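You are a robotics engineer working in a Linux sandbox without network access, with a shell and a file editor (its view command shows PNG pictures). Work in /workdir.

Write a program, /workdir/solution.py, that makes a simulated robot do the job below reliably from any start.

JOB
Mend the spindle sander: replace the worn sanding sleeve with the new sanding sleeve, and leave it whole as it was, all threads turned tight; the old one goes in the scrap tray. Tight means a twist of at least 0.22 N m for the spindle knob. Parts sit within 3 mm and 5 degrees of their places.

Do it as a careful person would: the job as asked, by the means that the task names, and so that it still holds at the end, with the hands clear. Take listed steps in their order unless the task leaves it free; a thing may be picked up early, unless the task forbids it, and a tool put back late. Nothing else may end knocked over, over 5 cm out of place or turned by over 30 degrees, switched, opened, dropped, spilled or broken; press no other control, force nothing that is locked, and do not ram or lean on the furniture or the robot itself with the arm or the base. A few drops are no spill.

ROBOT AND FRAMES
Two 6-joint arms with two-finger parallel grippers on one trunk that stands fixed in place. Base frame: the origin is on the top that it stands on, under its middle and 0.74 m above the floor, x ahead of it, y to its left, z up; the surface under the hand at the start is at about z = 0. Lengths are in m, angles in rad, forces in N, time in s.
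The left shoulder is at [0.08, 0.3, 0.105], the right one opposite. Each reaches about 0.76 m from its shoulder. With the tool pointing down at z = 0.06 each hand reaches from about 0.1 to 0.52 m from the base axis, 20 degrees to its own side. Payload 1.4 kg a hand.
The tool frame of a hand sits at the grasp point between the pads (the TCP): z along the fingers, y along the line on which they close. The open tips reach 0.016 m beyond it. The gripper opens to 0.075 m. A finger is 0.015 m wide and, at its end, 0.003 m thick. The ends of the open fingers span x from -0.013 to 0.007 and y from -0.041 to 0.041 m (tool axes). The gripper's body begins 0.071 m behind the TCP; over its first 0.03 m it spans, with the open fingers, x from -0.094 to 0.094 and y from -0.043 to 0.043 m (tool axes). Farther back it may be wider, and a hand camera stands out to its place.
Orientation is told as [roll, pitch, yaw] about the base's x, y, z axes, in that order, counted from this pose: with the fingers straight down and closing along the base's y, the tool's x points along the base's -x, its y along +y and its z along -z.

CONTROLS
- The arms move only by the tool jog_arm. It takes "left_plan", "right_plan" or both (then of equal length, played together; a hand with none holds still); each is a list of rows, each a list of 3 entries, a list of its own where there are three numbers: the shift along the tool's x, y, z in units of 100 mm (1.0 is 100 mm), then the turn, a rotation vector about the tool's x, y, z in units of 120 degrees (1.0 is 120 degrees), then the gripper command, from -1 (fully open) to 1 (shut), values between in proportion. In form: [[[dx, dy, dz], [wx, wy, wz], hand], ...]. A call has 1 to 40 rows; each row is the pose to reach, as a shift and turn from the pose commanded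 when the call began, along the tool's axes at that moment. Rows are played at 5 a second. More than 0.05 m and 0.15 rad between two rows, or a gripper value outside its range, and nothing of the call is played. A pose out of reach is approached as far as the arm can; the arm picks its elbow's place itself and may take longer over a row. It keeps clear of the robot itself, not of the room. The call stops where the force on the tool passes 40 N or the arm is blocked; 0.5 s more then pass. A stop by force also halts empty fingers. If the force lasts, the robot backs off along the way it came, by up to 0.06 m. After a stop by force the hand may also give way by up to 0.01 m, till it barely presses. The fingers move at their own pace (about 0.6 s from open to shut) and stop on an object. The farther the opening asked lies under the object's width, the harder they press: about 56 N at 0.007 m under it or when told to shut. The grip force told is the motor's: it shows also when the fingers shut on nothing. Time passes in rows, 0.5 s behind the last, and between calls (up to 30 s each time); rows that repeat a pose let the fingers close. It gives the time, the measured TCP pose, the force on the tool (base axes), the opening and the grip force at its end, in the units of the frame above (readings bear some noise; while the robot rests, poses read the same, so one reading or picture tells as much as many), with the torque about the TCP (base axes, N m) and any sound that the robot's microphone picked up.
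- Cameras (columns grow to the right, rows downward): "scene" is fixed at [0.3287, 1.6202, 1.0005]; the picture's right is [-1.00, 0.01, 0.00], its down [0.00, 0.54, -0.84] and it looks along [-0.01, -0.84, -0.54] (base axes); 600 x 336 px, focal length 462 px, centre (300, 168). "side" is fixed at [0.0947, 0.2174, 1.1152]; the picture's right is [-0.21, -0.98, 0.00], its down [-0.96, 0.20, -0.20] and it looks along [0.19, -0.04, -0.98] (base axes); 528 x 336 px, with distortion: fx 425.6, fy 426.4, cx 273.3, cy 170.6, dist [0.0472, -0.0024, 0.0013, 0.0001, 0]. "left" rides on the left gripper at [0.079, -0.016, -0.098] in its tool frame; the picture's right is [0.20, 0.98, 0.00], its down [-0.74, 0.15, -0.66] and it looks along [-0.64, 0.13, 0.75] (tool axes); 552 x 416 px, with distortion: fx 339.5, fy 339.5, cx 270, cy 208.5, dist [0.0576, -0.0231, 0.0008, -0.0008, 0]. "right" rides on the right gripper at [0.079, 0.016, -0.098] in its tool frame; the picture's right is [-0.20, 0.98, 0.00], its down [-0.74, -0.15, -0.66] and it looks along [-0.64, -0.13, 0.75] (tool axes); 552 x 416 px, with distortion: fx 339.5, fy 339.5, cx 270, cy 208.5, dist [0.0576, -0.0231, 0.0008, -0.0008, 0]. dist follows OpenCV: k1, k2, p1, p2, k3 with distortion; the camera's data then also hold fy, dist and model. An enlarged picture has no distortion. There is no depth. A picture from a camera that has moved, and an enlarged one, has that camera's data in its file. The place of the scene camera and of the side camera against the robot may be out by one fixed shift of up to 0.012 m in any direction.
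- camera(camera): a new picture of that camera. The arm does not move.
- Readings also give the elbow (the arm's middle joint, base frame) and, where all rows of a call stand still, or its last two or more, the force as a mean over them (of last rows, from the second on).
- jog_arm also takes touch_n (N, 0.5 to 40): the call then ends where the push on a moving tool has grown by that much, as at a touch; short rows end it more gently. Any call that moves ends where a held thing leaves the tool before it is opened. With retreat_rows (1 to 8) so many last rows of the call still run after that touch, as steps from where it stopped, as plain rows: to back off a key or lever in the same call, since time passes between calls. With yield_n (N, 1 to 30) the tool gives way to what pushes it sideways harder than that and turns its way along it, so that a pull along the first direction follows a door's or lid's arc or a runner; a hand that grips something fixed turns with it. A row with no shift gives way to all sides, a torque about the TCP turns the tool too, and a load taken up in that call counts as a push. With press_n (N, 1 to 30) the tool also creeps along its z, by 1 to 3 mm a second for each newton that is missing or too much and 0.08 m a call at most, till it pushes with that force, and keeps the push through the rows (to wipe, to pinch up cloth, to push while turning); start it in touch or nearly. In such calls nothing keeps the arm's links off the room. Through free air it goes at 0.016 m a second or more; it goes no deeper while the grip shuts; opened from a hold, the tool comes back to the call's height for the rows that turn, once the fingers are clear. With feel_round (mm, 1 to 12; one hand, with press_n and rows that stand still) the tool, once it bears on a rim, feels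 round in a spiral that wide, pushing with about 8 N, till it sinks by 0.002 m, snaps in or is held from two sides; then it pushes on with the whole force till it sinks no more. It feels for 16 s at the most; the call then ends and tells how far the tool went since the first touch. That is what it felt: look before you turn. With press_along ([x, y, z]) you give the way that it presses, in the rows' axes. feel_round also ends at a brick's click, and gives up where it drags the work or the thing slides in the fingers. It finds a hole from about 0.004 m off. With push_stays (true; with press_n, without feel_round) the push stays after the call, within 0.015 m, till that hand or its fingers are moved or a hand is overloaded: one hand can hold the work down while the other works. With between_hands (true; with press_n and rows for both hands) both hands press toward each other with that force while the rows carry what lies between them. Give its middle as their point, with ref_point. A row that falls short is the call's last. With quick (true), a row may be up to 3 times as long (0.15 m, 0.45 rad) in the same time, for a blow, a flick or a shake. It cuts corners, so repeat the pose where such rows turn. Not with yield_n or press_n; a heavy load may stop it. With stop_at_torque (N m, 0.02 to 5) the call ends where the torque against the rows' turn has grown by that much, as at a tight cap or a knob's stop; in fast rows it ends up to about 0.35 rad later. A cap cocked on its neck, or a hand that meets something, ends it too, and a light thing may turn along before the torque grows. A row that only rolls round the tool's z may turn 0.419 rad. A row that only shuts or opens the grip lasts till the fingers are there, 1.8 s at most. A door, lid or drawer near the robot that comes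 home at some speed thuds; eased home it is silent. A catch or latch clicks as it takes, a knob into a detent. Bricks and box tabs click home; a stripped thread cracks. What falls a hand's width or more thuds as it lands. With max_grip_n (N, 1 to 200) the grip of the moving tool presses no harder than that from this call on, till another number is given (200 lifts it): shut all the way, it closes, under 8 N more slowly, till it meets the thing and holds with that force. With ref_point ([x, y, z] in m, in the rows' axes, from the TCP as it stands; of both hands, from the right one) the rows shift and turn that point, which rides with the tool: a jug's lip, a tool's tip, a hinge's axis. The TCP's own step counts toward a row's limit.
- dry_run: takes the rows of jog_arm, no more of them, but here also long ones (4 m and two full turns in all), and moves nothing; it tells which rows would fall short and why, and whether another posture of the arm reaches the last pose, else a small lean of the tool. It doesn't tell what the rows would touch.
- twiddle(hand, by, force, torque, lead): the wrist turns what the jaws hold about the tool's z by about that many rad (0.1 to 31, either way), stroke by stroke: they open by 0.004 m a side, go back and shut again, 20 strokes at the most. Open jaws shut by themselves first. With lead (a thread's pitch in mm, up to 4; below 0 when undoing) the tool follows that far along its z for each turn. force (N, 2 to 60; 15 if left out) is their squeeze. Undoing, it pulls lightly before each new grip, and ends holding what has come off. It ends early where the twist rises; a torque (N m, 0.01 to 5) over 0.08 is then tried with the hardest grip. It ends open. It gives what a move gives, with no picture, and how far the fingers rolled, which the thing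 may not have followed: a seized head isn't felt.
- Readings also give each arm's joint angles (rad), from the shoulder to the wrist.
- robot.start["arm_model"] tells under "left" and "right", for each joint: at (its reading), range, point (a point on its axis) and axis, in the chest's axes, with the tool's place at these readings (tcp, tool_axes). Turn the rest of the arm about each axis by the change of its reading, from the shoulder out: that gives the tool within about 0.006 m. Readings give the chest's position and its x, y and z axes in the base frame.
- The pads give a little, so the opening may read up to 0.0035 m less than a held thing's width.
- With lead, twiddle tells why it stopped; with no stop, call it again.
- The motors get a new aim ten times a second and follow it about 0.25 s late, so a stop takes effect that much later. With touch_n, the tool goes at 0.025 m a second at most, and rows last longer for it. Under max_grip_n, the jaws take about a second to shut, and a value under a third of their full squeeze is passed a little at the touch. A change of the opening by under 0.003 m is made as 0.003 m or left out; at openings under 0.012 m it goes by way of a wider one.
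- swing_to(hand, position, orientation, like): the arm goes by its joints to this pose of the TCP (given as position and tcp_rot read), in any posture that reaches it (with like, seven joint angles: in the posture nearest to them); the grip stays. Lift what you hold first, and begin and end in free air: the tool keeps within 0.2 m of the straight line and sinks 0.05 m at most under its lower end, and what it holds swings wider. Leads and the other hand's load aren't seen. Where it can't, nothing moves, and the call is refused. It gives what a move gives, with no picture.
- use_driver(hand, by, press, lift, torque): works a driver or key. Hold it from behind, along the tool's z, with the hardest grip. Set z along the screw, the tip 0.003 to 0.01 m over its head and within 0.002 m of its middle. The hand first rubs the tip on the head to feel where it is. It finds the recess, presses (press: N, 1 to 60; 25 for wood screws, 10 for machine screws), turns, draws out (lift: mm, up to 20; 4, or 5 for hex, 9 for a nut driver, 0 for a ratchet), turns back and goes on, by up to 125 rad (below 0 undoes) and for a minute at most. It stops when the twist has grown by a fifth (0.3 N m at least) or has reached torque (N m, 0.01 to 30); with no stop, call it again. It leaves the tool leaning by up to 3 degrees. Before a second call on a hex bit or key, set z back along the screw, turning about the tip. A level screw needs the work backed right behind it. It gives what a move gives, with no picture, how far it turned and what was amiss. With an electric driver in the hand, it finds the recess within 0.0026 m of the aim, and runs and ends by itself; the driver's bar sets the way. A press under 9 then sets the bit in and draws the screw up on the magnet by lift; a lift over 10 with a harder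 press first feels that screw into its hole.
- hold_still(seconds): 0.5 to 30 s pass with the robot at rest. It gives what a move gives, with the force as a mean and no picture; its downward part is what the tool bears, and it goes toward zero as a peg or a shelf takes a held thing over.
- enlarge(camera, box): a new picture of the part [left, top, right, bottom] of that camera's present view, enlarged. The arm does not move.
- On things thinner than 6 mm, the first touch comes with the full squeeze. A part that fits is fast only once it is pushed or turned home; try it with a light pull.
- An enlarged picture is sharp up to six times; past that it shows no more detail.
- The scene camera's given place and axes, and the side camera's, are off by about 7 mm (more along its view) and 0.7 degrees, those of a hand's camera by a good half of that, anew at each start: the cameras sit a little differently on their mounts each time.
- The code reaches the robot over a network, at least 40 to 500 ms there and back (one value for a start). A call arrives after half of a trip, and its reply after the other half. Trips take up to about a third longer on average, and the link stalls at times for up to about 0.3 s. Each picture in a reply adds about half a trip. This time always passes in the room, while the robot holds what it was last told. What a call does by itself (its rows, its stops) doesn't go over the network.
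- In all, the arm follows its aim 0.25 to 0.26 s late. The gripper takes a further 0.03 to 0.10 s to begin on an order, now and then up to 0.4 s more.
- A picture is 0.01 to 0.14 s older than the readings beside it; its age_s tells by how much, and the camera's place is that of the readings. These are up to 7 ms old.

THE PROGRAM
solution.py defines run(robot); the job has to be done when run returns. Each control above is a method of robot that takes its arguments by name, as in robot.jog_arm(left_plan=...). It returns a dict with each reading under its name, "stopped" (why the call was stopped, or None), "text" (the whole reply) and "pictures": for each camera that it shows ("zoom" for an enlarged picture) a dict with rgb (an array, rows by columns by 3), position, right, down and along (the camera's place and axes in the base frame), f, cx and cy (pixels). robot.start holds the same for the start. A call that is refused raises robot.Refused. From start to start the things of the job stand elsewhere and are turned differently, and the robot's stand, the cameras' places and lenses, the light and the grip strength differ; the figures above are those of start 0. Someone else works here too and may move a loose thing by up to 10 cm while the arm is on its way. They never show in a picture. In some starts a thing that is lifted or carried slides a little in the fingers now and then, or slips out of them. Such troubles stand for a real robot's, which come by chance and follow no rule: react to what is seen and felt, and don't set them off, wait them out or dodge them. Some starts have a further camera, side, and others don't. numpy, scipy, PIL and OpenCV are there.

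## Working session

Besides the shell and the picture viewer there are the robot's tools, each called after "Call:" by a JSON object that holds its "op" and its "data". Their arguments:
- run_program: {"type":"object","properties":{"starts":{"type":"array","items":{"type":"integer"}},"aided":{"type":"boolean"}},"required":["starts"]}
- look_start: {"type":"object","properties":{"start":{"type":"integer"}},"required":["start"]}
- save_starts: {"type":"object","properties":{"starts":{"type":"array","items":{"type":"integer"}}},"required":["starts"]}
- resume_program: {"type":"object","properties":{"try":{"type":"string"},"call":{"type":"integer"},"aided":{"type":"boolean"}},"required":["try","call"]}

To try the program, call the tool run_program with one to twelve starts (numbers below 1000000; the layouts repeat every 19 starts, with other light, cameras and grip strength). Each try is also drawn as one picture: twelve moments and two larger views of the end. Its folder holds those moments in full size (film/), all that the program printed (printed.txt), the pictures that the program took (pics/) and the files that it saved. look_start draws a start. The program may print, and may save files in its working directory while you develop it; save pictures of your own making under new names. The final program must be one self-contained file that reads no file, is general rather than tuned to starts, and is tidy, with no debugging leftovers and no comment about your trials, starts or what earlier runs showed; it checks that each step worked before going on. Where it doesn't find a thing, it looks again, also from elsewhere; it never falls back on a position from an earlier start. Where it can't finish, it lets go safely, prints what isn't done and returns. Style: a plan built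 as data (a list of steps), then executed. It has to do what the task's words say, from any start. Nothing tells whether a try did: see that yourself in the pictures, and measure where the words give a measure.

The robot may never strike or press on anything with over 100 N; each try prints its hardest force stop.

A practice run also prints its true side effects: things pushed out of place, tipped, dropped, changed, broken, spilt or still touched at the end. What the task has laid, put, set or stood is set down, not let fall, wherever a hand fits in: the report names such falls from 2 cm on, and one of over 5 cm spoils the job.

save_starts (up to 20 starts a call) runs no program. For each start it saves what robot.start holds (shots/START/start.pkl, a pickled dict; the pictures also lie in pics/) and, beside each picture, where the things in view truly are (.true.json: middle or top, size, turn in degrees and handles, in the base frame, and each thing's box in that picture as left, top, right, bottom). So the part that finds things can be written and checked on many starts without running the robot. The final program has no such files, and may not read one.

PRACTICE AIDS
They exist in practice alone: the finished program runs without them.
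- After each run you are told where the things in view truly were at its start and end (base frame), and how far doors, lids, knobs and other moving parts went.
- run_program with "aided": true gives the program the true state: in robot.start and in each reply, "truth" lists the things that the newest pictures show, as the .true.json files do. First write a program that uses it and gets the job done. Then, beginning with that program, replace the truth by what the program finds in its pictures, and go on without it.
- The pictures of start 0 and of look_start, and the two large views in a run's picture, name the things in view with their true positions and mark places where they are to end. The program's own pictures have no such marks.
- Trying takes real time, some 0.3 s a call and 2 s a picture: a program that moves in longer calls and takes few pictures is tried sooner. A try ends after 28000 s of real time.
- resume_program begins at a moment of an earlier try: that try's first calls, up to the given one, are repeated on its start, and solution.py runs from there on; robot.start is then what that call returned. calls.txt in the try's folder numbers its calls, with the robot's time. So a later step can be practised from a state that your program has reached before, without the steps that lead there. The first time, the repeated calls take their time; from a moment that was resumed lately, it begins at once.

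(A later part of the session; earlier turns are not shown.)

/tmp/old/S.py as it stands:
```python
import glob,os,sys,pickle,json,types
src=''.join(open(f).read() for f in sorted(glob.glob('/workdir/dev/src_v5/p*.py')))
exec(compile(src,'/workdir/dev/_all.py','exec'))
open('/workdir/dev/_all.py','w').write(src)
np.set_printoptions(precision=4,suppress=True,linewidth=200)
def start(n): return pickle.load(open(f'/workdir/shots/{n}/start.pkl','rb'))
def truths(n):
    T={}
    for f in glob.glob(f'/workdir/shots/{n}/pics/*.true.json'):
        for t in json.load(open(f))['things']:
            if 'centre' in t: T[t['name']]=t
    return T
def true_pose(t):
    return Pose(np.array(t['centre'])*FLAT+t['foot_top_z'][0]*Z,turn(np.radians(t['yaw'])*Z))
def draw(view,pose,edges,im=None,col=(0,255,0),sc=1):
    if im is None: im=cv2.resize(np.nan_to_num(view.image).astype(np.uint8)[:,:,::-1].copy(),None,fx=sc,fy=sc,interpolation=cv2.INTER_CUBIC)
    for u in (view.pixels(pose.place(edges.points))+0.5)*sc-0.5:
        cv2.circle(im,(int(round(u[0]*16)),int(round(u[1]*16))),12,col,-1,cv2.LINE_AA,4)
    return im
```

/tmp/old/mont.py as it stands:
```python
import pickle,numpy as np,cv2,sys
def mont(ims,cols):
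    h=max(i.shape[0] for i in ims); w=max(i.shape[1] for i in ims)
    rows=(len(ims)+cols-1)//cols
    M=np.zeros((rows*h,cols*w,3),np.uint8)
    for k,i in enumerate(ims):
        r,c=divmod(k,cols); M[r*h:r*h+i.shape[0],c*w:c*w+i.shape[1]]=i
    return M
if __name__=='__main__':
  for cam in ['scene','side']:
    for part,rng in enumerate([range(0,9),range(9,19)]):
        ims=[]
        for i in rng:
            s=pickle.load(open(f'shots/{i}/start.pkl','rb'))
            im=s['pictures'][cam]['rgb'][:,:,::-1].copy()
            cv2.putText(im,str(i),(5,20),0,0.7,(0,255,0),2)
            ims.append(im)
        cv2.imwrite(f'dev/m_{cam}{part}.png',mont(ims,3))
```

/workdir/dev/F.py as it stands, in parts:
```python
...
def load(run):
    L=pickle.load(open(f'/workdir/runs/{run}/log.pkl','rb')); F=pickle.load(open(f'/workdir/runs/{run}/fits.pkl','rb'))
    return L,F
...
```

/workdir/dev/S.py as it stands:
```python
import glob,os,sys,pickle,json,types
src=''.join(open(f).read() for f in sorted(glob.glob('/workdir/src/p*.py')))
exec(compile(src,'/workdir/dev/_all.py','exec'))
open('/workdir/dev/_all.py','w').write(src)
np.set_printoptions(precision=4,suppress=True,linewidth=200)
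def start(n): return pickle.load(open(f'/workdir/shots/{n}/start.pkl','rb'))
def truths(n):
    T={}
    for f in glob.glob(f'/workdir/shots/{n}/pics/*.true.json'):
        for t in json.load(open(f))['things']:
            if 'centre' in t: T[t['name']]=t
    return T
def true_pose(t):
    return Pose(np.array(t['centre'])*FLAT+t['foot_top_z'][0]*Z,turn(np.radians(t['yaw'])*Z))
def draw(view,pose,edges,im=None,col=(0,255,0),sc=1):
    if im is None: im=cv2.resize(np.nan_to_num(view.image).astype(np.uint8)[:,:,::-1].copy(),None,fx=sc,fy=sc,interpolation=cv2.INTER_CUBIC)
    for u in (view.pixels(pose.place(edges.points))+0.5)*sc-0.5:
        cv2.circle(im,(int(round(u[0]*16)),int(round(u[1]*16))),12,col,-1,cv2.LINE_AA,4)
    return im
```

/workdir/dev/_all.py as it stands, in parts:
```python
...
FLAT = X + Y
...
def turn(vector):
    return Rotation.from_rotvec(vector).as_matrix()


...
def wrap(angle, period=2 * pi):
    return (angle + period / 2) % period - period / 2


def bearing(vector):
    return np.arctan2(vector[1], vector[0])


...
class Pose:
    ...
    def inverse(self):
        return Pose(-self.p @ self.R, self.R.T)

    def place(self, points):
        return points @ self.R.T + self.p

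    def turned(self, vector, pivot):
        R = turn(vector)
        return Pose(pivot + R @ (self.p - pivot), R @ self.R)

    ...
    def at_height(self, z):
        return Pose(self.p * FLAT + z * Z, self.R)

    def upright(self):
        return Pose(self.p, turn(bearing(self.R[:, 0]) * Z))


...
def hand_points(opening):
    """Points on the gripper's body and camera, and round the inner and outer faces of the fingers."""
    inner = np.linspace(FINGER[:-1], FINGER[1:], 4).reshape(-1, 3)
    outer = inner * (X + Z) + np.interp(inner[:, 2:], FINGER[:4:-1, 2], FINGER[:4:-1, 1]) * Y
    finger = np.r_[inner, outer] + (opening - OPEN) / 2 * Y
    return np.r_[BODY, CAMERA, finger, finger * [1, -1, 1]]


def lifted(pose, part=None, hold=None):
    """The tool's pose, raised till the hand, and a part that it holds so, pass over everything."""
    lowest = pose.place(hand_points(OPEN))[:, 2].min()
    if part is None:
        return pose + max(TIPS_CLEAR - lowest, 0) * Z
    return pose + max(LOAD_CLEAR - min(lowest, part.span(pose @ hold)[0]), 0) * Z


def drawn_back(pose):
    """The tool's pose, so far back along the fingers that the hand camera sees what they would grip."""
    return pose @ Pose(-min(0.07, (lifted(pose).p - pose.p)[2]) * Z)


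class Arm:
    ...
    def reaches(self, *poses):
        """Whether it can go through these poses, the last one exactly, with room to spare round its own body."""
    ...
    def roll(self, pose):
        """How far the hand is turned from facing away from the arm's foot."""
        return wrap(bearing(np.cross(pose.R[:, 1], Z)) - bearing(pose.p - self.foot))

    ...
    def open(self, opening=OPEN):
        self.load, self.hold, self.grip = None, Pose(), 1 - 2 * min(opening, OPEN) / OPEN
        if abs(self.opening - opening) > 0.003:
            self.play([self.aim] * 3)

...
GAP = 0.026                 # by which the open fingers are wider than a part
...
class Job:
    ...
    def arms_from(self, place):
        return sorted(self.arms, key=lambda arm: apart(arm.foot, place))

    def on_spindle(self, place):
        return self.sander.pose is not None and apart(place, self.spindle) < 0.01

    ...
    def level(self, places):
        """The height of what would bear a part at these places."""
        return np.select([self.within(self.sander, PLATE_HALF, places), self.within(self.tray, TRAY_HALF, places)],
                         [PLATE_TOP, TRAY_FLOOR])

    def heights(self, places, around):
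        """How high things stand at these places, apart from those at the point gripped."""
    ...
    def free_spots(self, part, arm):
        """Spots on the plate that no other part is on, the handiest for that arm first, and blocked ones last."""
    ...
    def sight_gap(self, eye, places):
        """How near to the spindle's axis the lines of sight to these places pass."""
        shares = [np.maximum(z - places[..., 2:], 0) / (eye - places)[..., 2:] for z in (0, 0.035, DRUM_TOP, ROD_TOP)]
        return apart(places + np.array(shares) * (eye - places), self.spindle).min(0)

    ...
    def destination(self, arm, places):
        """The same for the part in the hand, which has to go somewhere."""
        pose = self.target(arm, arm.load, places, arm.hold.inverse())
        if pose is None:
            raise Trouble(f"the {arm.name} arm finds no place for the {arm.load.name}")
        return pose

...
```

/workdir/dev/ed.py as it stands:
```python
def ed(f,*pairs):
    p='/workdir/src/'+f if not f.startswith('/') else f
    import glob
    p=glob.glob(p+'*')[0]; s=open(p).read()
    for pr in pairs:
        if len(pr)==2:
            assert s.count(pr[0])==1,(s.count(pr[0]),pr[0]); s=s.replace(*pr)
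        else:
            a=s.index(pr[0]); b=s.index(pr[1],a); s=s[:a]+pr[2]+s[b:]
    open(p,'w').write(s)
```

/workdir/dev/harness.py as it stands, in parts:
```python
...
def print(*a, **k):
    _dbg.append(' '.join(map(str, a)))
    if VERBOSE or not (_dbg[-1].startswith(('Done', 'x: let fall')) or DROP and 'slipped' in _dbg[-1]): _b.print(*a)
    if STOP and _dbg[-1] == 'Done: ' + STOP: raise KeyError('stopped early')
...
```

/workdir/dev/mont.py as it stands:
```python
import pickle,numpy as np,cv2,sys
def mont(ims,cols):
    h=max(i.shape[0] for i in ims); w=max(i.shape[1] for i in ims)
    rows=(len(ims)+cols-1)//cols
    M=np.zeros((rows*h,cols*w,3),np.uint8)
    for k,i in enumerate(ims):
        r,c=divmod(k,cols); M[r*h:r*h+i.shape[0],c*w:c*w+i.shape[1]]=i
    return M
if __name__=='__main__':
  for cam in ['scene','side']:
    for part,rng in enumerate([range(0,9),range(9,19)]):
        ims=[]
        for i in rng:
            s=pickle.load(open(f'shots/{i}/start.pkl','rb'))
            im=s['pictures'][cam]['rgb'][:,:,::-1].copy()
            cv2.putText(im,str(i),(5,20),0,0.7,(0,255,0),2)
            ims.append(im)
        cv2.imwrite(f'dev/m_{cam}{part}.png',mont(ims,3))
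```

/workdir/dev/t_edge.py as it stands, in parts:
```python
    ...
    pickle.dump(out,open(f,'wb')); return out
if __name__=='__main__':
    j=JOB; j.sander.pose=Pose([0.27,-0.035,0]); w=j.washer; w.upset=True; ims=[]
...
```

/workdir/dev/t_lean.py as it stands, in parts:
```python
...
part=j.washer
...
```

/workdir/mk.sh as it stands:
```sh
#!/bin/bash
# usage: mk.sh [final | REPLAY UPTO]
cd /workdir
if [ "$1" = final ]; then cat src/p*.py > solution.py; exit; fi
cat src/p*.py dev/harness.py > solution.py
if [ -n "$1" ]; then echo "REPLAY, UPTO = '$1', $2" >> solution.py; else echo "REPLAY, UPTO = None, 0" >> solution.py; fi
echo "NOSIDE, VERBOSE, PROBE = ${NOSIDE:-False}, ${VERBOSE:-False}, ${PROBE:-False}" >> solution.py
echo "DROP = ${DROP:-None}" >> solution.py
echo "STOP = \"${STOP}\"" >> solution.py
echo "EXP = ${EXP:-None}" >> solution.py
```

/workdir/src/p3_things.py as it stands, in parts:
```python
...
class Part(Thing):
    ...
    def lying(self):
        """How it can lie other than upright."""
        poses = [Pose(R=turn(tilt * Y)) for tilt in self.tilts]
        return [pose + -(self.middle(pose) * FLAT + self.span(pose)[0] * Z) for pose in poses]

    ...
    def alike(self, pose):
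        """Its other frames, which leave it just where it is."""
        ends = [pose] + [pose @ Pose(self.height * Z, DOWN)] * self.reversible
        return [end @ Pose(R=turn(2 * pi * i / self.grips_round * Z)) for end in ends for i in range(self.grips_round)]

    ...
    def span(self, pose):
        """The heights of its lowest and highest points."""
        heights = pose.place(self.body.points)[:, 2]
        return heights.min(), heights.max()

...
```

```bash
cd /workdir/dev; export OPENBLAS_NUM_THREADS=1; cat > t_why2.py <<'E'
from D import *
from collections import Counter
CASES={2001:((0.2722,-0.1347),0,(286.2,-154.9,37.1),83.3,(0.306,-0.235)),2003:((0.274,-0.036),0,(259,-21,33),90,(0.306,-0.137)),
       2006:((0.2724,0.1612),0,(250.3,162.3,35.3),85.3,(0.24,0.062)),2007:((0.2872,-0.1968),pi/4,(303.6,-216.6,35.5),75.4,(0.336,-0.29))}
def setup(n):
    sp,yaw,at,tilt,kn=CASES[n]
    class Mock:
        Refused=RuntimeError; start=pickle.load(open(f'/workdir/runs/045_start{n}/log.pkl','rb'))[0][2]
        def dry_run(s,**k): return {'text':''}
    j=Job(Mock()); j.park=lambda but=None:None
    j.sander.pose=Pose([*sp,0],turn(yaw*Z)); j.tray.pose=Pose([0.4,sp[1]+0.35,0]); j.worn.pose=j.sander.pose.at_height(0.008); j.knob.pose=Pose([*kn,0.014])
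    at=np.array(at)/1e3; b=bearing(at-j.spindle); j.washer.pose=Pose(at,turn(b*Z)@turn(np.radians(tilt)*Y))@Pose(-0.002*Z)
    return j
def why(j,arm,part,poses,grip,leeway=0):
    c=Counter(); best=None
    for pose in poses:
        tool,middle=pose@grip,part.middle(pose)
        if tool.R[2,2]>-0.5 or abs(tool.R[2,1])>0.13: continue
        if abs(arm.roll(tool))>2.2: c['roll']+=1; continue
        back=drawn_back(tool)
        if not j.on_spindle(middle) and j.sight_gap((back@arm.mount).p,middle)<0.015: c['hid']+=1; continue
        hand=np.concatenate([at.place(hand_points(part.width+g)) for at in (tool,back) for g in (0,GAP)])
        sunk=max(j.level(middle[None])[0]-part.span(pose)[0],0)
        d=j.heights(hand,middle)-0.005-(hand[:,2]+sunk+leeway)
        if d.max()>0:
            i=np.argmax(d); c['clash']+=1
            if best is None or d.max()<best[0]: best=(d.max(),tool.inverse().place(hand[i])*1e3,j.heights(hand,middle)[i])
            continue
        c['ok' if arm.reaches(lifted(back),back,lifted(tool,part,grip.inverse()),tool) else 'reach']+=1
    return dict(c),(f'{best[0]*1e3:.1f} at {best[1].round()} h {best[2]}' if best and 'ok' not in c else '')
if __name__=='__main__':
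  for n in CASES:
    j=setup(n); part=j.washer; print('==',n)
    for arm in j.arms_from(j.spindle):
        print(' ',arm.name,'az',round(np.degrees(wrap(bearing(part.pose.p-j.spindle)-bearing(arm.foot-j.spindle)))))
        for hold in part.holds[4:]+eval(sys.argv[1]):
            grip=part.grip(*hold); r=why(j,arm,part,part.alike(part.pose),grip)
            if r[0]: print('    ',np.round(hold,3),r)
            if 'ok' in r[0]:
                for rest in [Pose()]+part.lying():
                    ps=[(sp@rest).turned(y*Z,part.middle(sp@rest)) for sp in j.free_spots(part,arm) for y in np.arange(24)*pi/12]
                    print('          end',round(np.degrees(np.arccos(rest.R[2,2]))),why(j,arm,part,ps,grip,part.leeway))
E
python t_why2.py "[]"
```

```text
== 2001
  right az 87
     [ 0.002 -0.7    0.013] ({'reach': 1, 'clash': 1}, '3.6 at [ 94. -13. -71.] h 0.014')
     [0.002 0.7   0.013] ({'clash': 1, 'hid': 1}, '12.4 at [-79. -41. -49.] h 0.0465')
     [0.002 1.571 0.006 3.142] ({'clash': 1, 'hid': 1}, '23.1 at [-12.  22.   6.] h 0.0646')
  left az -171
     [ 0.002 -0.7    0.013] ({'roll': 1, 'clash': 1}, '3.6 at [ 94. -13. -71.] h 0.014')
     [0.002 0.7   0.013] ({'clash': 1, 'roll': 1}, '12.4 at [-79. -41. -49.] h 0.0465')
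     [0.002 1.571 0.006 3.142] ({'roll': 1, 'hid': 1}, '')
== 2003
  right az -96
     [ 0.002 -0.7    0.013] ({'reach': 1, 'hid': 1}, '')
     [0.002 0.7   0.013] ({'clash': 1, 'hid': 1}, '18.6 at [ 6. 22. 15.] h 0.0646')
     [0.002 1.571 0.006 3.142] ({'clash': 1, 'hid': 1}, '26.4 at [-8. 22. 10.] h 0.0646')
  left az 12
     [ 0.002 -0.7    0.013] ({'ok': 1, 'roll': 1}, '')
          end 0 ({'reach': 16, 'ok': 7, 'roll': 23, 'clash': 26}, '')
          end 14 ({'clash': 51, 'roll': 21}, '0.0 at [-94.  49. -57.] h 0.0')
          end 32 ({}, '')
          end 49 ({}, '')
          end 66 ({}, '')
          end 81 ({}, '')
     [0.002 0.7   0.013] ({'roll': 1, 'hid': 1}, '')
     [0.002 1.571 0.006 3.142] ({'clash': 1, 'roll': 1}, '26.4 at [-8. 22. 10.] h 0.0646')
== 2006
  left az 30
     [ 0.002 -0.7    0.013] ({'ok': 1, 'roll': 1}, '')
          end 0 ({'reach': 25, 'ok': 4, 'roll': 21, 'clash': 22}, '')
          end 14 ({'clash': 51, 'roll': 21}, '0.0 at [-94.  49. -57.] h 0.0')
          end 32 ({}, '')
          end 49 ({}, '')
          end 66 ({}, '')
          end 81 ({}, '')
     [0.002 0.7   0.013] ({'roll': 1, 'hid': 1}, '')
     [0.002 1.571 0.006 3.142] ({'clash': 1, 'roll': 1}, '26.9 at [-8. 22. 10.] h 0.0646')
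  right az -68
     [ 0.002 -0.7    0.013] ({'ok': 1, 'reach': 1}, '')
          end 0 ({'reach': 36, 'clash': 12, 'roll': 21, 'ok': 3}, '')
          end 14 ({'clash': 51, 'roll': 21}, '0.0 at [-94.  49. -57.] h 0.0')
          end 32 ({}, '')
          end 49 ({}, '')
          end 66 ({}, '')
          end 81 ({}, '')
     [0.002 0.7   0.013] ({'clash': 1, 'hid': 1}, '18.9 at [ 6. 22. 15.] h 0.0646')
     [0.002 1.571 0.006 3.142] ({'clash': 1, 'hid': 1}, '26.9 at [-8. 22. 10.] h 0.0646')
== 2007
  right az 105
     [0.    0.4   0.013] ({'clash': 1}, '21.8 at [-63. -33. -42.] h 0.0465')
     [ 0.002 -0.4    0.013] ({'reach': 1}, '')
     [ 0.002 -0.7    0.013] ({'reach': 1}, '')
     [0.002 0.7   0.013] ({'reach': 1}, '')
     [0.002 1.571 0.006 3.142] ({'clash': 1, 'hid': 1}, '25.1 at [-12.  22.   6.] h 0.0646')
  left az -165
     [0.    0.4   0.013] ({'clash': 1}, '21.8 at [-63. -33. -42.] h 0.0465')
     [ 0.002 -0.4    0.013] ({'roll': 1}, '')
     [ 0.002 -0.7    0.013] ({'roll': 1}, '')
     [0.002 0.7   0.013] ({'reach': 1}, '')
     [0.002 1.571 0.006 3.142] ({'roll': 1, 'hid': 1}, '')
```

```bash
cd /workdir/dev; export OPENBLAS_NUM_THREADS=1; python - <<'E'
from ed import ed
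ed('p3',('''             *product([0.002], (-0.4, -0.7, 0.7), [0.013]), (0.002, pi / 2, 0.006, pi)]''',
'''             *product([0.002], (0.4, 0.7), [0.013], [pi]), *product([0.002], (1.0, 1.3, pi / 2), [0.009], [pi])]'''))
ed('p5',('at.place(hand_points(part.width + gap)) for at in (tool, back) for gap in (0, GAP)]','at.place(hand_points(part.width + GAP)) for at in (tool, back)]'))
E
sed -i 's/for g in (0,GAP)/for g in (GAP,)/' t_why2.py; python t_why2.py "[]" | grep -v "({}, '')"; python t_lean.py "[((0.27,-0.035),0),((0.272,0.161),0),((0.287,-0.197),0.78)]"
```

```text
== 2001
  right az 87
     [0.002 0.7   0.013 3.142] ({'reach': 1, 'clash': 1}, '3.6 at [ 94. -13. -71.] h 0.014')
     [0.002 1.    0.009 3.142] ({'ok': 2}, '')
          end 0 ({'clash': 51, 'roll': 21}, '13.4 at [-94.  62. -57.] h 0.0')
          end 14 ({'ok': 8, 'roll': 21, 'clash': 18, 'reach': 25}, '')
          end 32 ({'ok': 13, 'roll': 21, 'clash': 14, 'reach': 24}, '')
          end 49 ({'ok': 44, 'roll': 21, 'reach': 7}, '')
          end 66 ({'reach': 3, 'roll': 21, 'ok': 48}, '')
          end 81 ({'reach': 9, 'roll': 21, 'ok': 42}, '')
     [0.002 1.3   0.009 3.142] ({'ok': 1, 'hid': 1}, '')
          end 32 ({'ok': 8, 'roll': 21, 'clash': 18, 'reach': 25}, '')
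          end 49 ({'ok': 15, 'roll': 21, 'clash': 11, 'reach': 25}, '')
          end 66 ({'ok': 44, 'roll': 21, 'reach': 7}, '')
          end 81 ({'reach': 3, 'roll': 21, 'ok': 48}, '')
     [0.002 1.571 0.009 3.142] ({'ok': 1, 'hid': 1}, '')
          end 32 ({'clash': 51, 'roll': 21}, '3.7 at [-94.  62. -57.] h 0.0')
          end 49 ({'ok': 8, 'roll': 21, 'clash': 18, 'reach': 25}, '')
          end 66 ({'ok': 20, 'roll': 21, 'clash': 5, 'reach': 26}, '')
          end 81 ({'ok': 44, 'roll': 21, 'reach': 7}, '')
  left az -171
     [0.002 0.7   0.013 3.142] ({'roll': 1, 'clash': 1}, '3.6 at [ 94. -13. -71.] h 0.014')
     [0.002 1.    0.009 3.142] ({'roll': 1, 'ok': 1}, '')
          end 0 ({'clash': 51, 'roll': 21}, '13.4 at [-94.  62. -57.] h 0.0')
          end 14 ({'ok': 9, 'reach': 20, 'clash': 22, 'roll': 21}, '')
          end 32 ({'ok': 11, 'reach': 24, 'clash': 16, 'roll': 21}, '')
          end 49 ({'ok': 16, 'reach': 34, 'roll': 22}, '')
          end 66 ({'ok': 32, 'reach': 18, 'roll': 22}, '')
          end 81 ({'reach': 25, 'ok': 25, 'roll': 22}, '')
     [0.002 1.3   0.009 3.142] ({'roll': 1, 'hid': 1}, '')
     [0.002 1.571 0.009 3.142] ({'roll': 1, 'hid': 1}, '')
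== 2003
  right az -96
     [0.002 0.7   0.013 3.142] ({'reach': 1, 'hid': 1}, '')
     [0.002 1.    0.009 3.142] ({'reach': 1, 'ok': 1}, '')
          end 0 ({'roll': 21, 'clash': 51}, '13.4 at [-94.  62. -57.] h 0.0')
          end 14 ({'roll': 21, 'clash': 17, 'reach': 27, 'ok': 7}, '')
          end 32 ({'roll': 21, 'clash': 13, 'ok': 11, 'reach': 27}, '')
          end 49 ({'roll': 21, 'clash': 2, 'ok': 28, 'reach': 21}, '')
          end 66 ({'roll': 21, 'ok': 46, 'reach': 5}, '')
          end 81 ({'roll': 21, 'reach': 12, 'ok': 39}, '')
     [0.002 1.3   0.009 3.142] ({'ok': 1, 'hid': 1}, '')
          end 32 ({'roll': 21, 'clash': 17, 'reach': 27, 'ok': 7}, '')
          end 49 ({'roll': 21, 'clash': 8, 'ok': 15, 'reach': 28}, '')
          end 66 ({'roll': 21, 'ok': 30, 'reach': 21}, '')
          end 81 ({'roll': 21, 'ok': 48, 'reach': 3}, '')
     [0.002 1.571 0.009 3.142] ({'ok': 1, 'hid': 1}, '')
          end 32 ({'roll': 21, 'clash': 51}, '3.7 at [-94.  62. -57.] h 0.0')
          end 49 ({'roll': 21, 'clash': 17, 'reach': 26, 'ok': 8}, '')
          end 66 ({'roll': 21, 'clash': 5, 'ok': 16, 'reach': 30}, '')
          end 81 ({'roll': 21, 'ok': 30, 'reach': 21}, '')
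  left az 12
     [0.002 0.7   0.013 3.142] ({'ok': 1, 'roll': 1}, '')
          end 0 ({'roll': 23, 'ok': 7, 'clash': 25, 'reach': 17}, '')
          end 14 ({'roll': 23, 'ok': 9, 'clash': 23, 'reach': 17}, '')
          end 32 ({'roll': 23, 'ok': 30, 'reach': 18, 'clash': 1}, '')
          end 49 ({'roll': 23, 'ok': 31, 'reach': 18}, '')
          end 66 ({'roll': 23, 'reach': 12, 'ok': 37}, '')
          end 81 ({'roll': 23, 'reach': 13, 'ok': 28, 'clash': 8}, '')
     [0.002 1.    0.009 3.142] ({'ok': 1, 'roll': 1}, '')
          end 0 ({'roll': 23, 'clash': 49}, '13.4 at [-94.  62. -57.] h 0.0')
          end 14 ({'roll': 23, 'ok': 7, 'clash': 26, 'reach': 16}, '')
          end 32 ({'roll': 23, 'ok': 9, 'clash': 19, 'reach': 21}, '')
          end 49 ({'roll': 23, 'ok': 30, 'reach': 18, 'clash': 1}, '')
          end 66 ({'roll': 23, 'ok': 32, 'reach': 17}, '')
          end 81 ({'roll': 23, 'reach': 11, 'ok': 38}, '')
     [0.002 1.3   0.009 3.142] ({'ok': 1, 'roll': 1}, '')
          end 32 ({'roll': 23, 'ok': 7, 'clash': 25, 'reach': 17}, '')
          end 49 ({'roll': 23, 'ok': 10, 'clash': 12, 'reach': 27}, '')
          end 66 ({'roll': 23, 'ok': 30, 'reach': 19}, '')
          end 81 ({'roll': 23, 'ok': 32, 'reach': 17}, '')
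     [0.002 1.571 0.009 3.142] ({'ok': 1, 'roll': 1}, '')
          end 32 ({'roll': 23, 'clash': 49}, '3.7 at [-94.  62. -57.] h 0.0')
          end 49 ({'roll': 23, 'ok': 7, 'clash': 24, 'reach': 18}, '')
          end 66 ({'roll': 23, 'ok': 13, 'reach': 30, 'clash': 6}, '')
          end 81 ({'roll': 23, 'ok': 30, 'reach': 19}, '')
== 2006
  left az 30
     [0.002 0.7   0.013 3.142] ({'ok': 1, 'roll': 1}, '')
          end 0 ({'roll': 21, 'clash': 22, 'reach': 25, 'ok': 4}, '')
          end 14 ({'roll': 21, 'clash': 21, 'reach': 20, 'ok': 10}, '')
          end 32 ({'roll': 21, 'ok': 45, 'clash': 1, 'reach': 5}, '')
          end 49 ({'roll': 22, 'ok': 47, 'reach': 3}, '')
          end 66 ({'roll': 22, 'reach': 10, 'ok': 40}, '')
          end 81 ({'roll': 22, 'reach': 14, 'ok': 23, 'clash': 13}, '')
     [0.002 1.    0.009 3.142] ({'ok': 1, 'roll': 1}, '')
          end 0 ({'roll': 21, 'clash': 51}, '13.4 at [-94.  62. -57.] h 0.0')
          end 14 ({'roll': 21, 'clash': 22, 'reach': 26, 'ok': 3}, '')
          end 32 ({'roll': 21, 'clash': 15, 'ok': 15, 'reach': 21}, '')
          end 49 ({'roll': 21, 'ok': 45, 'clash': 1, 'reach': 5}, '')
          end 66 ({'roll': 22, 'ok': 47, 'reach': 3}, '')
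          end 81 ({'roll': 22, 'reach': 8, 'ok': 42}, '')
     [0.002 1.3   0.009 3.142] ({'ok': 1, 'roll': 1}, '')
          end 32 ({'roll': 21, 'clash': 21, 'reach': 27, 'ok': 3}, '')
          end 49 ({'roll': 21, 'clash': 8, 'ok': 20, 'reach': 23}, '')
          end 66 ({'roll': 21, 'ok': 46, 'reach': 5}, '')
          end 81 ({'roll': 22, 'ok': 48, 'reach': 2}, '')
     [0.002 1.571 0.009 3.142] ({'ok': 1, 'roll': 1}, '')
          end 32 ({'roll': 21, 'clash': 51}, '3.7 at [-94.  62. -57.] h 0.0')
          end 49 ({'roll': 21, 'clash': 21, 'reach': 26, 'ok': 4}, '')
          end 66 ({'roll': 21, 'clash': 5, 'ok': 21, 'reach': 25}, '')
          end 81 ({'roll': 21, 'ok': 46, 'reach': 5}, '')
  right az -68
     [0.002 0.7   0.013 3.142] ({'ok': 1, 'reach': 1}, '')
          end 0 ({'ok': 4, 'roll': 21, 'reach': 36, 'clash': 11}, '')
          end 14 ({'ok': 3, 'roll': 21, 'reach': 37, 'clash': 11}, '')
          end 32 ({'ok': 6, 'roll': 22, 'reach': 43, 'clash': 1}, '')
          end 49 ({'reach': 36, 'roll': 22, 'ok': 14}, '')
          end 66 ({'reach': 38, 'roll': 22, 'ok': 12}, '')
          end 81 ({'reach': 24, 'roll': 22, 'clash': 13, 'ok': 13}, '')
     [0.002 1.    0.009 3.142] ({'ok': 1, 'reach': 1}, '')
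          end 0 ({'clash': 51, 'roll': 21}, '13.4 at [-94.  62. -57.] h 0.0')
          end 14 ({'ok': 4, 'roll': 21, 'reach': 36, 'clash': 11}, '')
          end 32 ({'ok': 3, 'roll': 22, 'reach': 37, 'clash': 10}, '')
          end 49 ({'ok': 6, 'roll': 22, 'reach': 43, 'clash': 1}, '')
          end 66 ({'reach': 36, 'roll': 22, 'ok': 14}, '')
          end 81 ({'reach': 38, 'roll': 22, 'ok': 12}, '')
     [0.002 1.3   0.009 3.142] ({'reach': 1, 'hid': 1}, '')
     [0.002 1.571 0.009 3.142] ({'reach': 1, 'hid': 1}, '')
== 2007
  right az 105
     [0.    0.4   0.013] ({'clash': 1}, '21.8 at [-63. -46. -42.] h 0.0465')
     [0.002 0.4   0.013 3.142] ({'reach': 1}, '')
     [0.002 0.7   0.013 3.142] ({'reach': 1}, '')
     [0.002 1.    0.009 3.142] ({'ok': 2}, '')
          end 0 ({'roll': 21, 'clash': 51}, '13.4 at [-94.  62. -57.] h 0.0')
          end 14 ({'roll': 21, 'clash': 21, 'reach': 26, 'ok': 4}, '')
          end 32 ({'roll': 21, 'ok': 14, 'clash': 15, 'reach': 22}, '')
          end 49 ({'roll': 21, 'ok': 46, 'clash': 3, 'reach': 2}, '')
          end 66 ({'roll': 21, 'reach': 3, 'ok': 48}, '')
          end 81 ({'roll': 21, 'reach': 9, 'ok': 42}, '')
     [0.002 1.3   0.009 3.142] ({'ok': 1, 'hid': 1}, '')
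          end 32 ({'roll': 21, 'clash': 21, 'reach': 26, 'ok': 4}, '')
          end 49 ({'roll': 21, 'ok': 18, 'clash': 10, 'reach': 23}, '')
          end 66 ({'roll': 21, 'ok': 47, 'clash': 2, 'reach': 2}, '')
          end 81 ({'roll': 21, 'reach': 3, 'ok': 48}, '')
     [0.002 1.571 0.009 3.142] ({'ok': 1, 'hid': 1}, '')
          end 32 ({'roll': 21, 'clash': 51}, '3.7 at [-94.  62. -57.] h 0.0')
          end 49 ({'roll': 21, 'clash': 20, 'reach': 27, 'ok': 4}, '')
          end 66 ({'roll': 21, 'ok': 20, 'clash': 7, 'reach': 24}, '')
          end 81 ({'roll': 21, 'ok': 47, 'clash': 2, 'reach': 2}, '')
  left az -165
     [0.    0.4   0.013] ({'clash': 1}, '21.8 at [-63. -46. -42.] h 0.0465')
     [0.002 0.4   0.013 3.142] ({'roll': 1}, '')
     [0.002 0.7   0.013 3.142] ({'roll': 1}, '')
     [0.002 1.    0.009 3.142] ({'roll': 1, 'ok': 1}, '')
          end 0 ({'clash': 51, 'roll': 21}, '13.4 at [-94.  62. -57.] h 0.0')
          end 14 ({'ok': 7, 'reach': 20, 'clash': 24, 'roll': 21}, '')
          end 32 ({'ok': 9, 'reach': 25, 'clash': 17, 'roll': 21}, '')
          end 49 ({'ok': 8, 'reach': 41, 'roll': 21, 'clash': 2}, '')
          end 66 ({'reach': 31, 'ok': 19, 'roll': 22}, '')
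          end 81 ({'reach': 27, 'ok': 23, 'roll': 22}, '')
     [0.002 1.3   0.009 3.142] ({'roll': 1, 'hid': 1}, '')
     [0.002 1.571 0.009 3.142] ({'roll': 1, 'hid': 1}, '')
(0.27, -0.035) 1.55 0:r40[f0.9 g25](0) 30:r40[f0.9 g25](0) 60:r40[f0.9 g25](0) 90:l40[f1.0 g25](0) 120:l40[f1.0 g25](0) 150:l40[f1.0 g25](0) 180:r40[f0.9 g25](0) 210:r40[f0.9 g25](0) 240:r40[f0.9 g25](0) 270:r40[f0.9 g25](0) 300:r40[f0.9 g25](0) 330:l40[f1.0 g25](0) 2s
(0.27, -0.035) 1.4 0:r40[f0.9 g28](0) 30:r57[f0.8 g19](14) 60:l40[f1.0 g28](0) 90:l23[f1.0 g28](0) 120:l40[f1.0 g28](0) 150:r40[f0.9 g28](0) 180:r23[f0.7 g28] 210:r23[f1.0 g28] 240:r40[f0.9 g28](0) 270:r23[f1.0 g28] 300:r40[f0.9 g28](0) 330:r57[f0.8 g19](14) 2s
(0.27, -0.035) 1.2 0:r57[f0.8 g33](14) 30:l57[f0.9 g33](14) 60:l23[f0.7 g33](0) 90:l-11[f1.0 g33](0) 120:l23[f1.0 g33](0) 150:r40[f0.9 g33](0) 180:r-11[f1.0 g33] 210:r-11[f1.0 g33] 240:r23[f1.0 g33] 270:r-11[f1.0 g33] 300:r23[f1.0 g33] 330:r57[f0.8 g33](14) 2s
(0.272, 0.161) 1.55 0:l40[f1.0 g25](0) 30:l40[f1.0 g25](0) 60:l57[f0.9 g25](14) 90:l40[f1.0 g25](0) 120:l40[f1.0 g25](0) 150:l40[f1.0 g25](0) 180:l40[f1.0 g25](0) 210:l40[f1.0 g25](0) 240:r40[f0.9 g25](0) 270:l40[f1.0 g25](0) 300:l40[f1.0 g25](0) 330:l40[f1.0 g25](0) 3s
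(0.272, 0.161) 1.4 0:l40[f1.0 g28](0) 30:l57[f0.9 g26](14) 60:l57[f0.9 g28](14) 90:l40[f1.0 g28](0) 120:l40[f1.0 g28](0) 150:l23[f1.0 g28] 180:l23[f1.0 g28] 210:l40[f1.0 g28](0) 240:r40[f0.9 g28](0) 270:r23[f1.0 g28](0) 300:r40[f0.9 g28](0) 330:l57[f0.9 g26](14) 3s
(0.272, 0.161) 1.2 0:l57[f0.9 g33](14) 30:l74[f0.7 g33](32) 60:l40[f1.0 g33](0) 90:l23[f0.7 g33] 120:l23[f1.0 g33] 150:l-11[f1.0 g33] 180:l-11[f1.0 g33] 210:l23[f1.0 g33] 240:l40[f1.0 g33](0) 270:r-11[f1.0 g33](0) 300:r23[f0.7 g33](0) 330:FAIL 2s
(0.287, -0.197) 1.55 0:r40[f0.9 g25](0) 30:r40[f0.9 g25](0) 60:r40[f0.9 g25](0) 90:l40[f1.0 g25](0) 120:l40[f1.0 g25](0) 150:r40[f0.9 g25](0) 180:r40[f0.9 g25](0) 210:r40[f0.9 g25](0) 240:r40[f0.9 g25](0) 270:l40[f1.0 g25](0) 300:l40[f1.0 g25](0) 330:r40[f0.9 g25](0) 3s
(0.287, -0.197) 1.4 0:r57[f0.8 g19](14) 30:r40[f0.9 g28](0) 60:r40[f0.9 g28](0) 90:l23[f1.0 g28](0) 120:l40[f1.0 g28](0) 150:r40[f0.9 g28](0) 180:r23[f1.0 g28] 210:r23[f1.0 g28] 240:r23[f1.0 g28] 270:r40[f0.9 g28](0) 300:r57[f0.8 g19](14) 330:r57[f0.8 g19](14) 3s
(0.287, -0.197) 1.2 0:FAIL 30:r57[f0.8 g33](14) 60:l-11[f1.0 g33](0) 90:l-11[f1.0 g33](0) 120:r40[f0.9 g33](0) 150:r23[f0.7 g33] 180:r-11[f1.0 g33] 210:r-11[f1.0 g33] 240:r-11[f1.0 g33] 270:r23[f1.0 g33] 300:r57[f0.8 g33](14) 330:FAIL 2s
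```

```bash
cd /workdir/dev; export OPENBLAS_NUM_THREADS=1; python - <<'E'
from ed import ed
ed('p3',('''    def lying(self):
        """How it can lie other than upright."""
        poses = [Pose(R=turn(tilt * Y)) for tilt in self.tilts]
        return [pose + -(self.middle(pose) * FLAT + self.span(pose)[0] * Z) for pose in poses]
''','''    def lying(self, spots):
        """How it can lie on these spots other than upright."""
        poses = [Pose(R=turn(tilt * Y)) for tilt in self.tilts]
        poses = [pose + -(self.middle(pose) * FLAT + self.span(pose)[0] * Z) for pose in poses]
        return [spot @ pose for pose in poses for spot in spots]
'''),('for rest in self.lying() if self.upset','for rest in self.lying([Pose()]) if self.upset'))
ed('p5',('[spot @ rest for rest in part.lying() for spot in spots]','part.lying(spots)'),
('''                origin = [] if self.on_spindle(part.pose.p) else [part.pose]
                end = self.destination(arm, self.free_spots(part, arm) + origin)
''','''                spots, origin = self.free_spots(part, arm), [] if self.on_spindle(part.pose.p) else [part.pose]
                end = self.destination(arm, spots + origin + part.lying(spots))
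'''))
E
sed -i 's/part.lying()/part.lying([Pose()])/' t_*.py; python t_lean.py "[((0.27,-0.035),0)]" | cut -c1-100
cd ..; awk 'length>120' src/*.py; EXP="dict(part='washer',r=(0.038,0.046),n=4,attempts=3,after=['lay the knob aside','put the washer back'])" ./mk.sh
```

```text
(0.27, -0.035) 1.55 0:r40[f0.9 g25](0) 30:r40[f0.9 g25](0) 60:r40[f0.9 g25](0) 90:l40[f1.0 g25](0) 1
(0.27, -0.035) 1.4 0:r40[f0.9 g28](0) 30:r57[f0.8 g19](14) 60:l40[f1.0 g28](0) 90:l23[f1.0 g28](0) 1
(0.27, -0.035) 1.2 0:r57[f0.8 g33](14) 30:l57[f0.9 g33](14) 60:l23[f0.7 g33](0) 90:l-11[f1.0 g33](0)
```

Call:
{"op": "run_program", "data": {"starts": [2001,2003,2006,2007], "aided": true}}

```text
start 2001: the program ran to its end; ended at 1289 s after 989 calls; force stops 0; side effects: none; picture: runs/046_start2001/film.png
truly, at the start (base frame, m): new sanding sleeve middle [0.283, -0.355, 0.025], turned -75.0 degrees; spindle washer middle [0.27, -0.135, 0.061], turned -90.0 degrees; spindle knob middle [0.27, -0.135, 0.077], turned -90.0 degrees; worn sanding sleeve middle [0.27, -0.135, 0.033], turned -90.0 degrees; scrap tray top [0.214, 0.207, 0.004], turned -77.0 degrees; wide sanding sleeve middle [0.36, -0.475, 0.025], turned -90.0 degrees; scrap tray middle [0.214, 0.207, 0.02], turned -77.0 degrees; spindle sander leaflet middle [0.687, -0.256, 0.133], turned -89.0 degrees; maple shelf bracket middle [0.698, 0.283, 0.01], turned -82.0 degrees; cherry shelf bracket middle [0.694, -0.565, 0.01], turned -104.0 degrees
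truly, at the end (base frame, m): new sanding sleeve middle [0.271, -0.133, 0.033], turned -38.0 degrees; spindle washer middle [0.271, -0.135, 0.061], turned -116.0 degrees; spindle knob middle [0.303, -0.236, 0.028], turned -33.0 degrees; worn sanding sleeve middle [0.215, 0.208, 0.029], turned -178.0 degrees; scrap tray top [0.214, 0.207, 0.004], turned -77.0 degrees; scrap tray middle [0.214, 0.207, 0.02], turned -77.0 degrees; wide sanding sleeve middle [0.36, -0.475, 0.025], turned -90.0 degrees; spindle sander leaflet middle [0.687, -0.256, 0.133], turned -89.0 degrees
EXP r 45 b 172 call 195 -> (-45,9) z 16 tilt 0 found after 9 calls
      SOUND 257 heard: thud
EXP r 46 b 106 call 257 -> (-10,44) z 16 tilt 0 found after 12 calls
EXP r 44 b 143 call 323 -> (-34,33) z 16 tilt 0 found after 9 calls
x: the fingers missed the washer
EXP r 43 b -51 call 412 -> (20,-41) z 16 tilt 0 found after 9 calls
EXP r 44 b -47 call 638 -> (29,-41) z 16 tilt 0 found after 10 calls
EXP r 46 b -112 call 702 -> (-24,-13) z 37 tilt 77 found after 9 calls
EXP r 39 b -119 call 810 -> (-9,-20) z 35 tilt 90 found after 9 calls
EXP r 41 b -96 call 910 -> (-7,-24) z 37 tilt 82 found after 9 calls
calls 990 pictures 140 cpu 190

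start 2003: the program ran to its end; ended at 1221 s after 343 calls; force stops 0; side effects: none; picture: runs/046_start2003/film.png
truly, at the start (base frame, m): new sanding sleeve middle [0.231, -0.229, 0.025], turned 23.0 degrees; spindle washer middle [0.27, -0.035, 0.061], turned -90.0 degrees; spindle knob middle [0.27, -0.035, 0.077], turned -90.0 degrees; worn sanding sleeve middle [0.27, -0.035, 0.033], turned -90.0 degrees; scrap tray top [0.368, 0.218, 0.004], turned -84.0 degrees; wide sanding sleeve middle [0.36, -0.375, 0.025], turned -90.0 degrees; scrap tray middle [0.368, 0.218, 0.02], turned -84.0 degrees; maple shelf bracket middle [0.698, 0.383, 0.01], turned -82.0 degrees; cherry shelf bracket middle [0.694, -0.465, 0.01], turned -104.0 degrees; spindle sander leaflet middle [0.675, 0.019, 0.133], turned -86.0 degrees
truly, at the end (base frame, m): sanding drum middle [0.269, -0.034, 0.033], turned -90.0 degrees; new sanding sleeve middle [0.231, -0.229, 0.025], turned 23.0 degrees; spindle washer middle [0.29, -0.045, 0.035], turned -118.0 degrees; spindle knob middle [0.302, -0.136, 0.028], turned 170.0 degrees; worn sanding sleeve middle [0.268, -0.034, 0.033], turned -90.0 degrees; scrap tray top [0.368, 0.218, 0.004], turned -84.0 degrees; scrap tray middle [0.368, 0.218, 0.02], turned -84.0 degrees; wide sanding sleeve middle [0.36, -0.375, 0.025], turned -90.0 degrees; spindle sander leaflet middle [0.675, 0.019, 0.133], turned -86.0 degrees
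x: the washer is nowhere to be seen
EXP r 46 b -38 call 188 -> (20,-10) z 35 tilt 90 found after 140 calls
x: the washer is not where it should be
Not done: x; x; x; x; lay the washer aside; put the worn sleeve in the scrap tray; put the new sleeve on the drum; put the washer back; x; x; x; x
calls 344 pictures 82 cpu 737

start 2006: the program ran to its end; ended at 1069 s after 389 calls; force stops 0; side effects: none; picture: runs/046_start2006/film.png
truly, at the start (base frame, m): new sanding sleeve middle [0.178, -0.059, 0.025], turned 95.0 degrees; spindle washer middle [0.27, 0.165, 0.061], turned -90.0 degrees; spindle knob middle [0.27, 0.165, 0.077], turned -90.0 degrees; worn sanding sleeve middle [0.27, 0.165, 0.033], turned -90.0 degrees; scrap tray top [0.421, 0.449, 0.004], turned -82.0 degrees; wide sanding sleeve middle [0.36, -0.175, 0.025], turned -90.0 degrees; scrap tray middle [0.421, 0.449, 0.02], turned -82.0 degrees; spindle sander leaflet middle [0.638, 0.266, 0.133], turned -91.0 degrees; cherry shelf bracket middle [0.694, -0.265, 0.01], turned -104.0 degrees; maple shelf bracket middle [0.698, 0.583, 0.01], turned -82.0 degrees
truly, at the end (base frame, m): sanding drum middle [0.269, 0.165, 0.033], turned -106.0 degrees; new sanding sleeve middle [0.178, -0.059, 0.025], turned 95.0 degrees; spindle washer middle [0.286, 0.18, 0.034], turned -50.0 degrees; spindle knob middle [0.238, 0.064, 0.028], turned 165.0 degrees; worn sanding sleeve middle [0.269, 0.164, 0.033], turned -96.0 degrees; scrap tray top [0.421, 0.449, 0.004], turned -82.0 degrees; scrap tray middle [0.421, 0.449, 0.02], turned -82.0 degrees; wide sanding sleeve middle [0.36, -0.175, 0.025], turned -90.0 degrees; pull backplate middle [0.309, -0.75, 0.026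], turned -90.0 degrees; hardware board middle [0.335, -0.75, 0.014], turned -90.0 degrees; spindle sander leaflet middle [0.638, 0.266, 0.133], turned -91.0 degrees
EXP r 45 b 97 call 187 -> (-1,26) z 37 tilt 83 found after 9 calls
x: the washer slipped out of the fingers
EXP r 46 b 32 call 282 -> (16,15) z 34 tilt 90 found after 18 calls
x: the washer is not where it should be
x: the washer is nowhere to be seen
Not done: x; x; x; lay the washer aside; put the worn sleeve in the scrap tray; put the new sleeve on the drum; put the washer back; x; x; x; x
calls 390 pictures 79 cpu 562

start 2007: the program ran to its end; ended at 1412 s after 879 calls; force stops 0; side effects: none; picture: runs/046_start2007/film.png
truly, at the start (base frame, m): new sanding sleeve middle [0.43, -0.135, 0.025], turned -46.0 degrees; spindle washer middle [0.286, -0.187, 0.061], turned -45.0 degrees; spindle knob middle [0.286, -0.187, 0.077], turned -45.0 degrees; worn sanding sleeve middle [0.286, -0.187, 0.033], turned -45.0 degrees; scrap tray top [0.245, 0.064, 0.004], turned -77.0 degrees; maple shelf bracket middle [0.294, 0.41, 0.01], turned -37.0 degrees; wide sanding sleeve middle [0.59, -0.364, 0.025], turned -45.0 degrees; scrap tray middle [0.245, 0.064, 0.02], turned -77.0 degrees; spindle sander leaflet middle [0.548, 0.155, 0.133], turned -50.0 degrees
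truly, at the end (base frame, m): sanding drum middle [0.287, -0.188, 0.033], turned -40.0 degrees; new sanding sleeve middle [0.288, -0.188, 0.033], turned -86.0 degrees; spindle washer middle [0.235, -0.073, 0.016], turned -107.0 degrees; spindle knob middle [0.335, -0.281, 0.028], turned -44.0 degrees; worn sanding sleeve middle [0.259, 0.057, 0.029], turned 8.0 degrees; scrap tray top [0.248, 0.069, 0.004], turned -76.0 degrees; maple shelf bracket middle [0.294, 0.41, 0.01], turned -37.0 degrees; scrap tray middle [0.248, 0.069, 0.02], turned -76.0 degrees; spindle sander leaflet middle [0.548, 0.155, 0.133], turned -50.0 degrees
EXP r 43 b -110 call 193 -> (0,-27) z 37 tilt 81 found after 15 calls
EXP r 39 b -50 call 298 -> (33,-31) z 16 tilt 0 found after 9 calls
x: the washer slipped out of the fingers
EXP r 45 b 119 call 385 -> (-12,21) z 37 tilt 81 found after 18 calls
EXP r 39 b 86 call 509 -> (2,56) z 16 tilt 180 found after 12 calls
EXP r 44 b -179 call 722 -> (-46,5) z 16 tilt 180 found after 9 calls
EXP r 43 b -139 call 799 -> (-21,-20) z 37 tilt 98 found after 9 calls
x: no arm can bring the washer to its place
x: the fingers missed the washer
Not done: x; x; x
calls 880 pictures 127 cpu 243
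```

```bash
cd /workdir; for s in 2003 2006; do echo == $s; grep -v sight runs/046_start$s/debug.txt | grep -v "spindle washer" | awk '/let fall/{n=NR} {a[NR]=$0} END{for(i=n;i<=NR;i++)print a[i]}' | awk '!/search washer share 0.[0-3]/' | cut -c1-170; done; echo == 2007; grep -v sight runs/046_start2007/debug.txt | grep -v "spindle washer" | tail -32 | cut -c1-170
```

```text
== 2003
x: let fall
   [202] search washer share 0.77 n 71 at [290.5 -63.8  33.7] tilt 89.3 err [-0.3  1.6 -1.3] yaw -118.0 truetilt 90 z [0.003, 0.068]
   [218] search washer share 0.48 n 43 at [290.  -55.4  39.3] tilt 81.5 err [-0.5 11.5  4.6] yaw -118.0 truetilt 90 z [0.003, 0.068]
   [224] search washer share 0.75 n 48 at [273.  -37.5  35.3] tilt 68.7 err [-21.2  30.3   1.1] yaw -118.0 truetilt 90 z [0.003, 0.068]
   [224] search washer share 0.79 n 55 at [261.  -33.9  13.9] tilt 0.0 err [-31.5  32.8 -19. ] yaw -118.0 truetilt 90 z [0.003, 0.068]
   [230] search washer share 0.79 n 79 at [294.  -67.5  34.7] tilt 89.2 err [-0.3  0.4 -0.2] yaw -118.0 truetilt 90 z [0.003, 0.068]
x: the washer is nowhere to be seen
   [315] search washer share 0.41 n 35 at [291.9 -55.6  38.5] tilt 79.7 err [ 1.4 10.9  3.8] yaw -118.0 truetilt 90 z [0.003, 0.068]
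   [327] search washer share 0.57 n 47 at [288.7 -64.1  38.3] tilt 78.6 err [-2.   1.6  3.7] yaw -118.0 truetilt 90 z [0.003, 0.068]
EXP r 46 b -38 call 188 -> (20,-10) z 35 tilt 90 found after 140 calls
   [331] plan washer: none
   [335] plan washer: none
   [337] plan washer right grip [-7.6  0.   6.9] tilt 57 from [292.3 -66.   39.2] roll -1.22 to [ 230.6 -150.6   19.8] roll 1.72
x: the washer is not where it should be
Not done: x; x; x; x; lay the washer aside; put the worn sleeve in the scrap tray; put the new sleeve on the drum; put the washer back; x; x; x; x
calls 344 pictures 82 cpu 737
== 2006
x: let fall
   [290] search washer share 0.76 n 85 at [287.  175.8  33.7] tilt 89.5 err [ 0.3  0.5 -0.3] yaw -50.0 truetilt 90 z [0.007, 0.06]
EXP r 46 b 32 call 282 -> (16,15) z 34 tilt 90 found after 18 calls
   [302] plan washer: none
   [307] plan washer: none
   [309] plan washer left grip [-7.6  0.   6.9] tilt 57 from [289.9 177.6  32.7] roll 1.23 to [305.6 262.1  19.8] roll 1.96
x: the washer is not where it should be
   [318] search washer share 0.42 n 41 at [285.6 175.6  36.6] tilt 82.4 err [-1.1  0.3  2.9] yaw -50.0 truetilt 90 z [0.007, 0.06]
   [327] search washer share 0.47 n 44 at [285.2 176.6  37.8] tilt 79.4 err [-1.7  1.5  4.1] yaw -50.0 truetilt 90 z [0.007, 0.06]
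   [340] search washer share 0.85 n 44 at [609.4 167.   23.8] tilt 67.4 err [319.2  -9.4  -9.4] yaw -50.0 truetilt 90 z [0.007, 0.06]
   [340] search washer share 0.79 n 74 at [282.8 176.5  26.3] tilt 32.2 err [-4.8 -1.1 -6. ] yaw -50.0 truetilt 90 z [0.007, 0.06]
x: the washer is nowhere to be seen
Not done: x; x; x; lay the washer aside; put the worn sleeve in the scrap tray; put the new sleeve on the drum; put the washer back; x; x; x; x
calls 390 pictures 79 cpu 562
== 2007
   [752] settled [0.8 0.3 0.9]
   [757] settled [-0.4  0.3 -0.2]
   [761] lower left 8.7 lag [0.1 1.8 4.6] miss [-0.2 -0.3 -8.7]
   [764] hold [-1.7 -0.3 17.9] washer share 0.99 n 67 at [ 287.1 -197.5  119.9] tilt 0.6 err [ 1.   0.7 -2. ] yaw 172.0 truetilt 177 z [0.121, 0.128]
   [765] settled [-0.9 -0.8 -0.3]
   [768] settled [-0.2 -0.4  0.1]
   [774] lower left -0.1 lag [0.4 1.2 0.2] miss [ 0.1 -0.2  0.1]
   [777] lower left 1.7 lag [1.9 2.2 6.3] miss [-0.8 -0.1 -1.7]
Done: x
   [783] plan washer right grip [0. 0. 6.] tilt 0 from [ 286.5 -197.5   58.5] roll -0.06 to [ 240.6 -102.6   14. ] roll 0.22
   [792] lower left 0.1 lag [0.5 0.3 1.9] miss [-0.3  0.1 -0.1]
   [795] closed right on washer 0.0456
x: let fall
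   [804] search washer share 0.86 n 58 at [ 267.6 -216.5   36.9] tilt 78.8 err [-0.3 -0.1  0.3] yaw 112.0 truetilt 98 z [0.004, 0.07]
EXP r 43 b -139 call 799 -> (-21,-20) z 37 tilt 98 found after 9 calls
   [809] plan washer: none
   [812] plan washer: none
   [814] plan washer: none
x: no arm can bring the washer to its place
   [822] plan washer: none
   [827] plan washer: none
   [830] plan washer right grip [-8.4  0.  11.9] tilt 40 from [ 268.1 -216.6   36. ] roll -0.24 to [ 240.3 -102.3   19.8] roll 1.50
   [841] lower left 0.2 lag [1.  0.9 0.4] miss [-0.5 -0.2 -0.2]
   [843] closed right on washer 0.0449
   [847] hold [-1.9 -0.1 14.3] washer share 0.96 n 54 at [ 239.4 -103.8   89.2] tilt 14.5 err [-0.2 -0.5  0.2] yaw -90.0 truetilt 166 z [0.081, 0.101]
   [854] lower left 0.3 lag [-0.9  2.   0.2] miss [ 0.2  0.  -0.3]
   [857] lower left 11.2 lag [0.2 1.3 5.2] miss [ -0.7   0.4 -11.2]
   [863] plan washer right grip [ 0.  0. 13.] tilt 0 from [ 241.6 -103.8   16.4] roll -0.70 to [ 287.1 -197.2   59. ] roll -0.70
   [872] lower left 4.6 lag [1.1 1.1 6.8] miss [-0.5 -0.  -4.6]
x: the fingers missed the washer
Not done: x; x; x
calls 880 pictures 127 cpu 243
```

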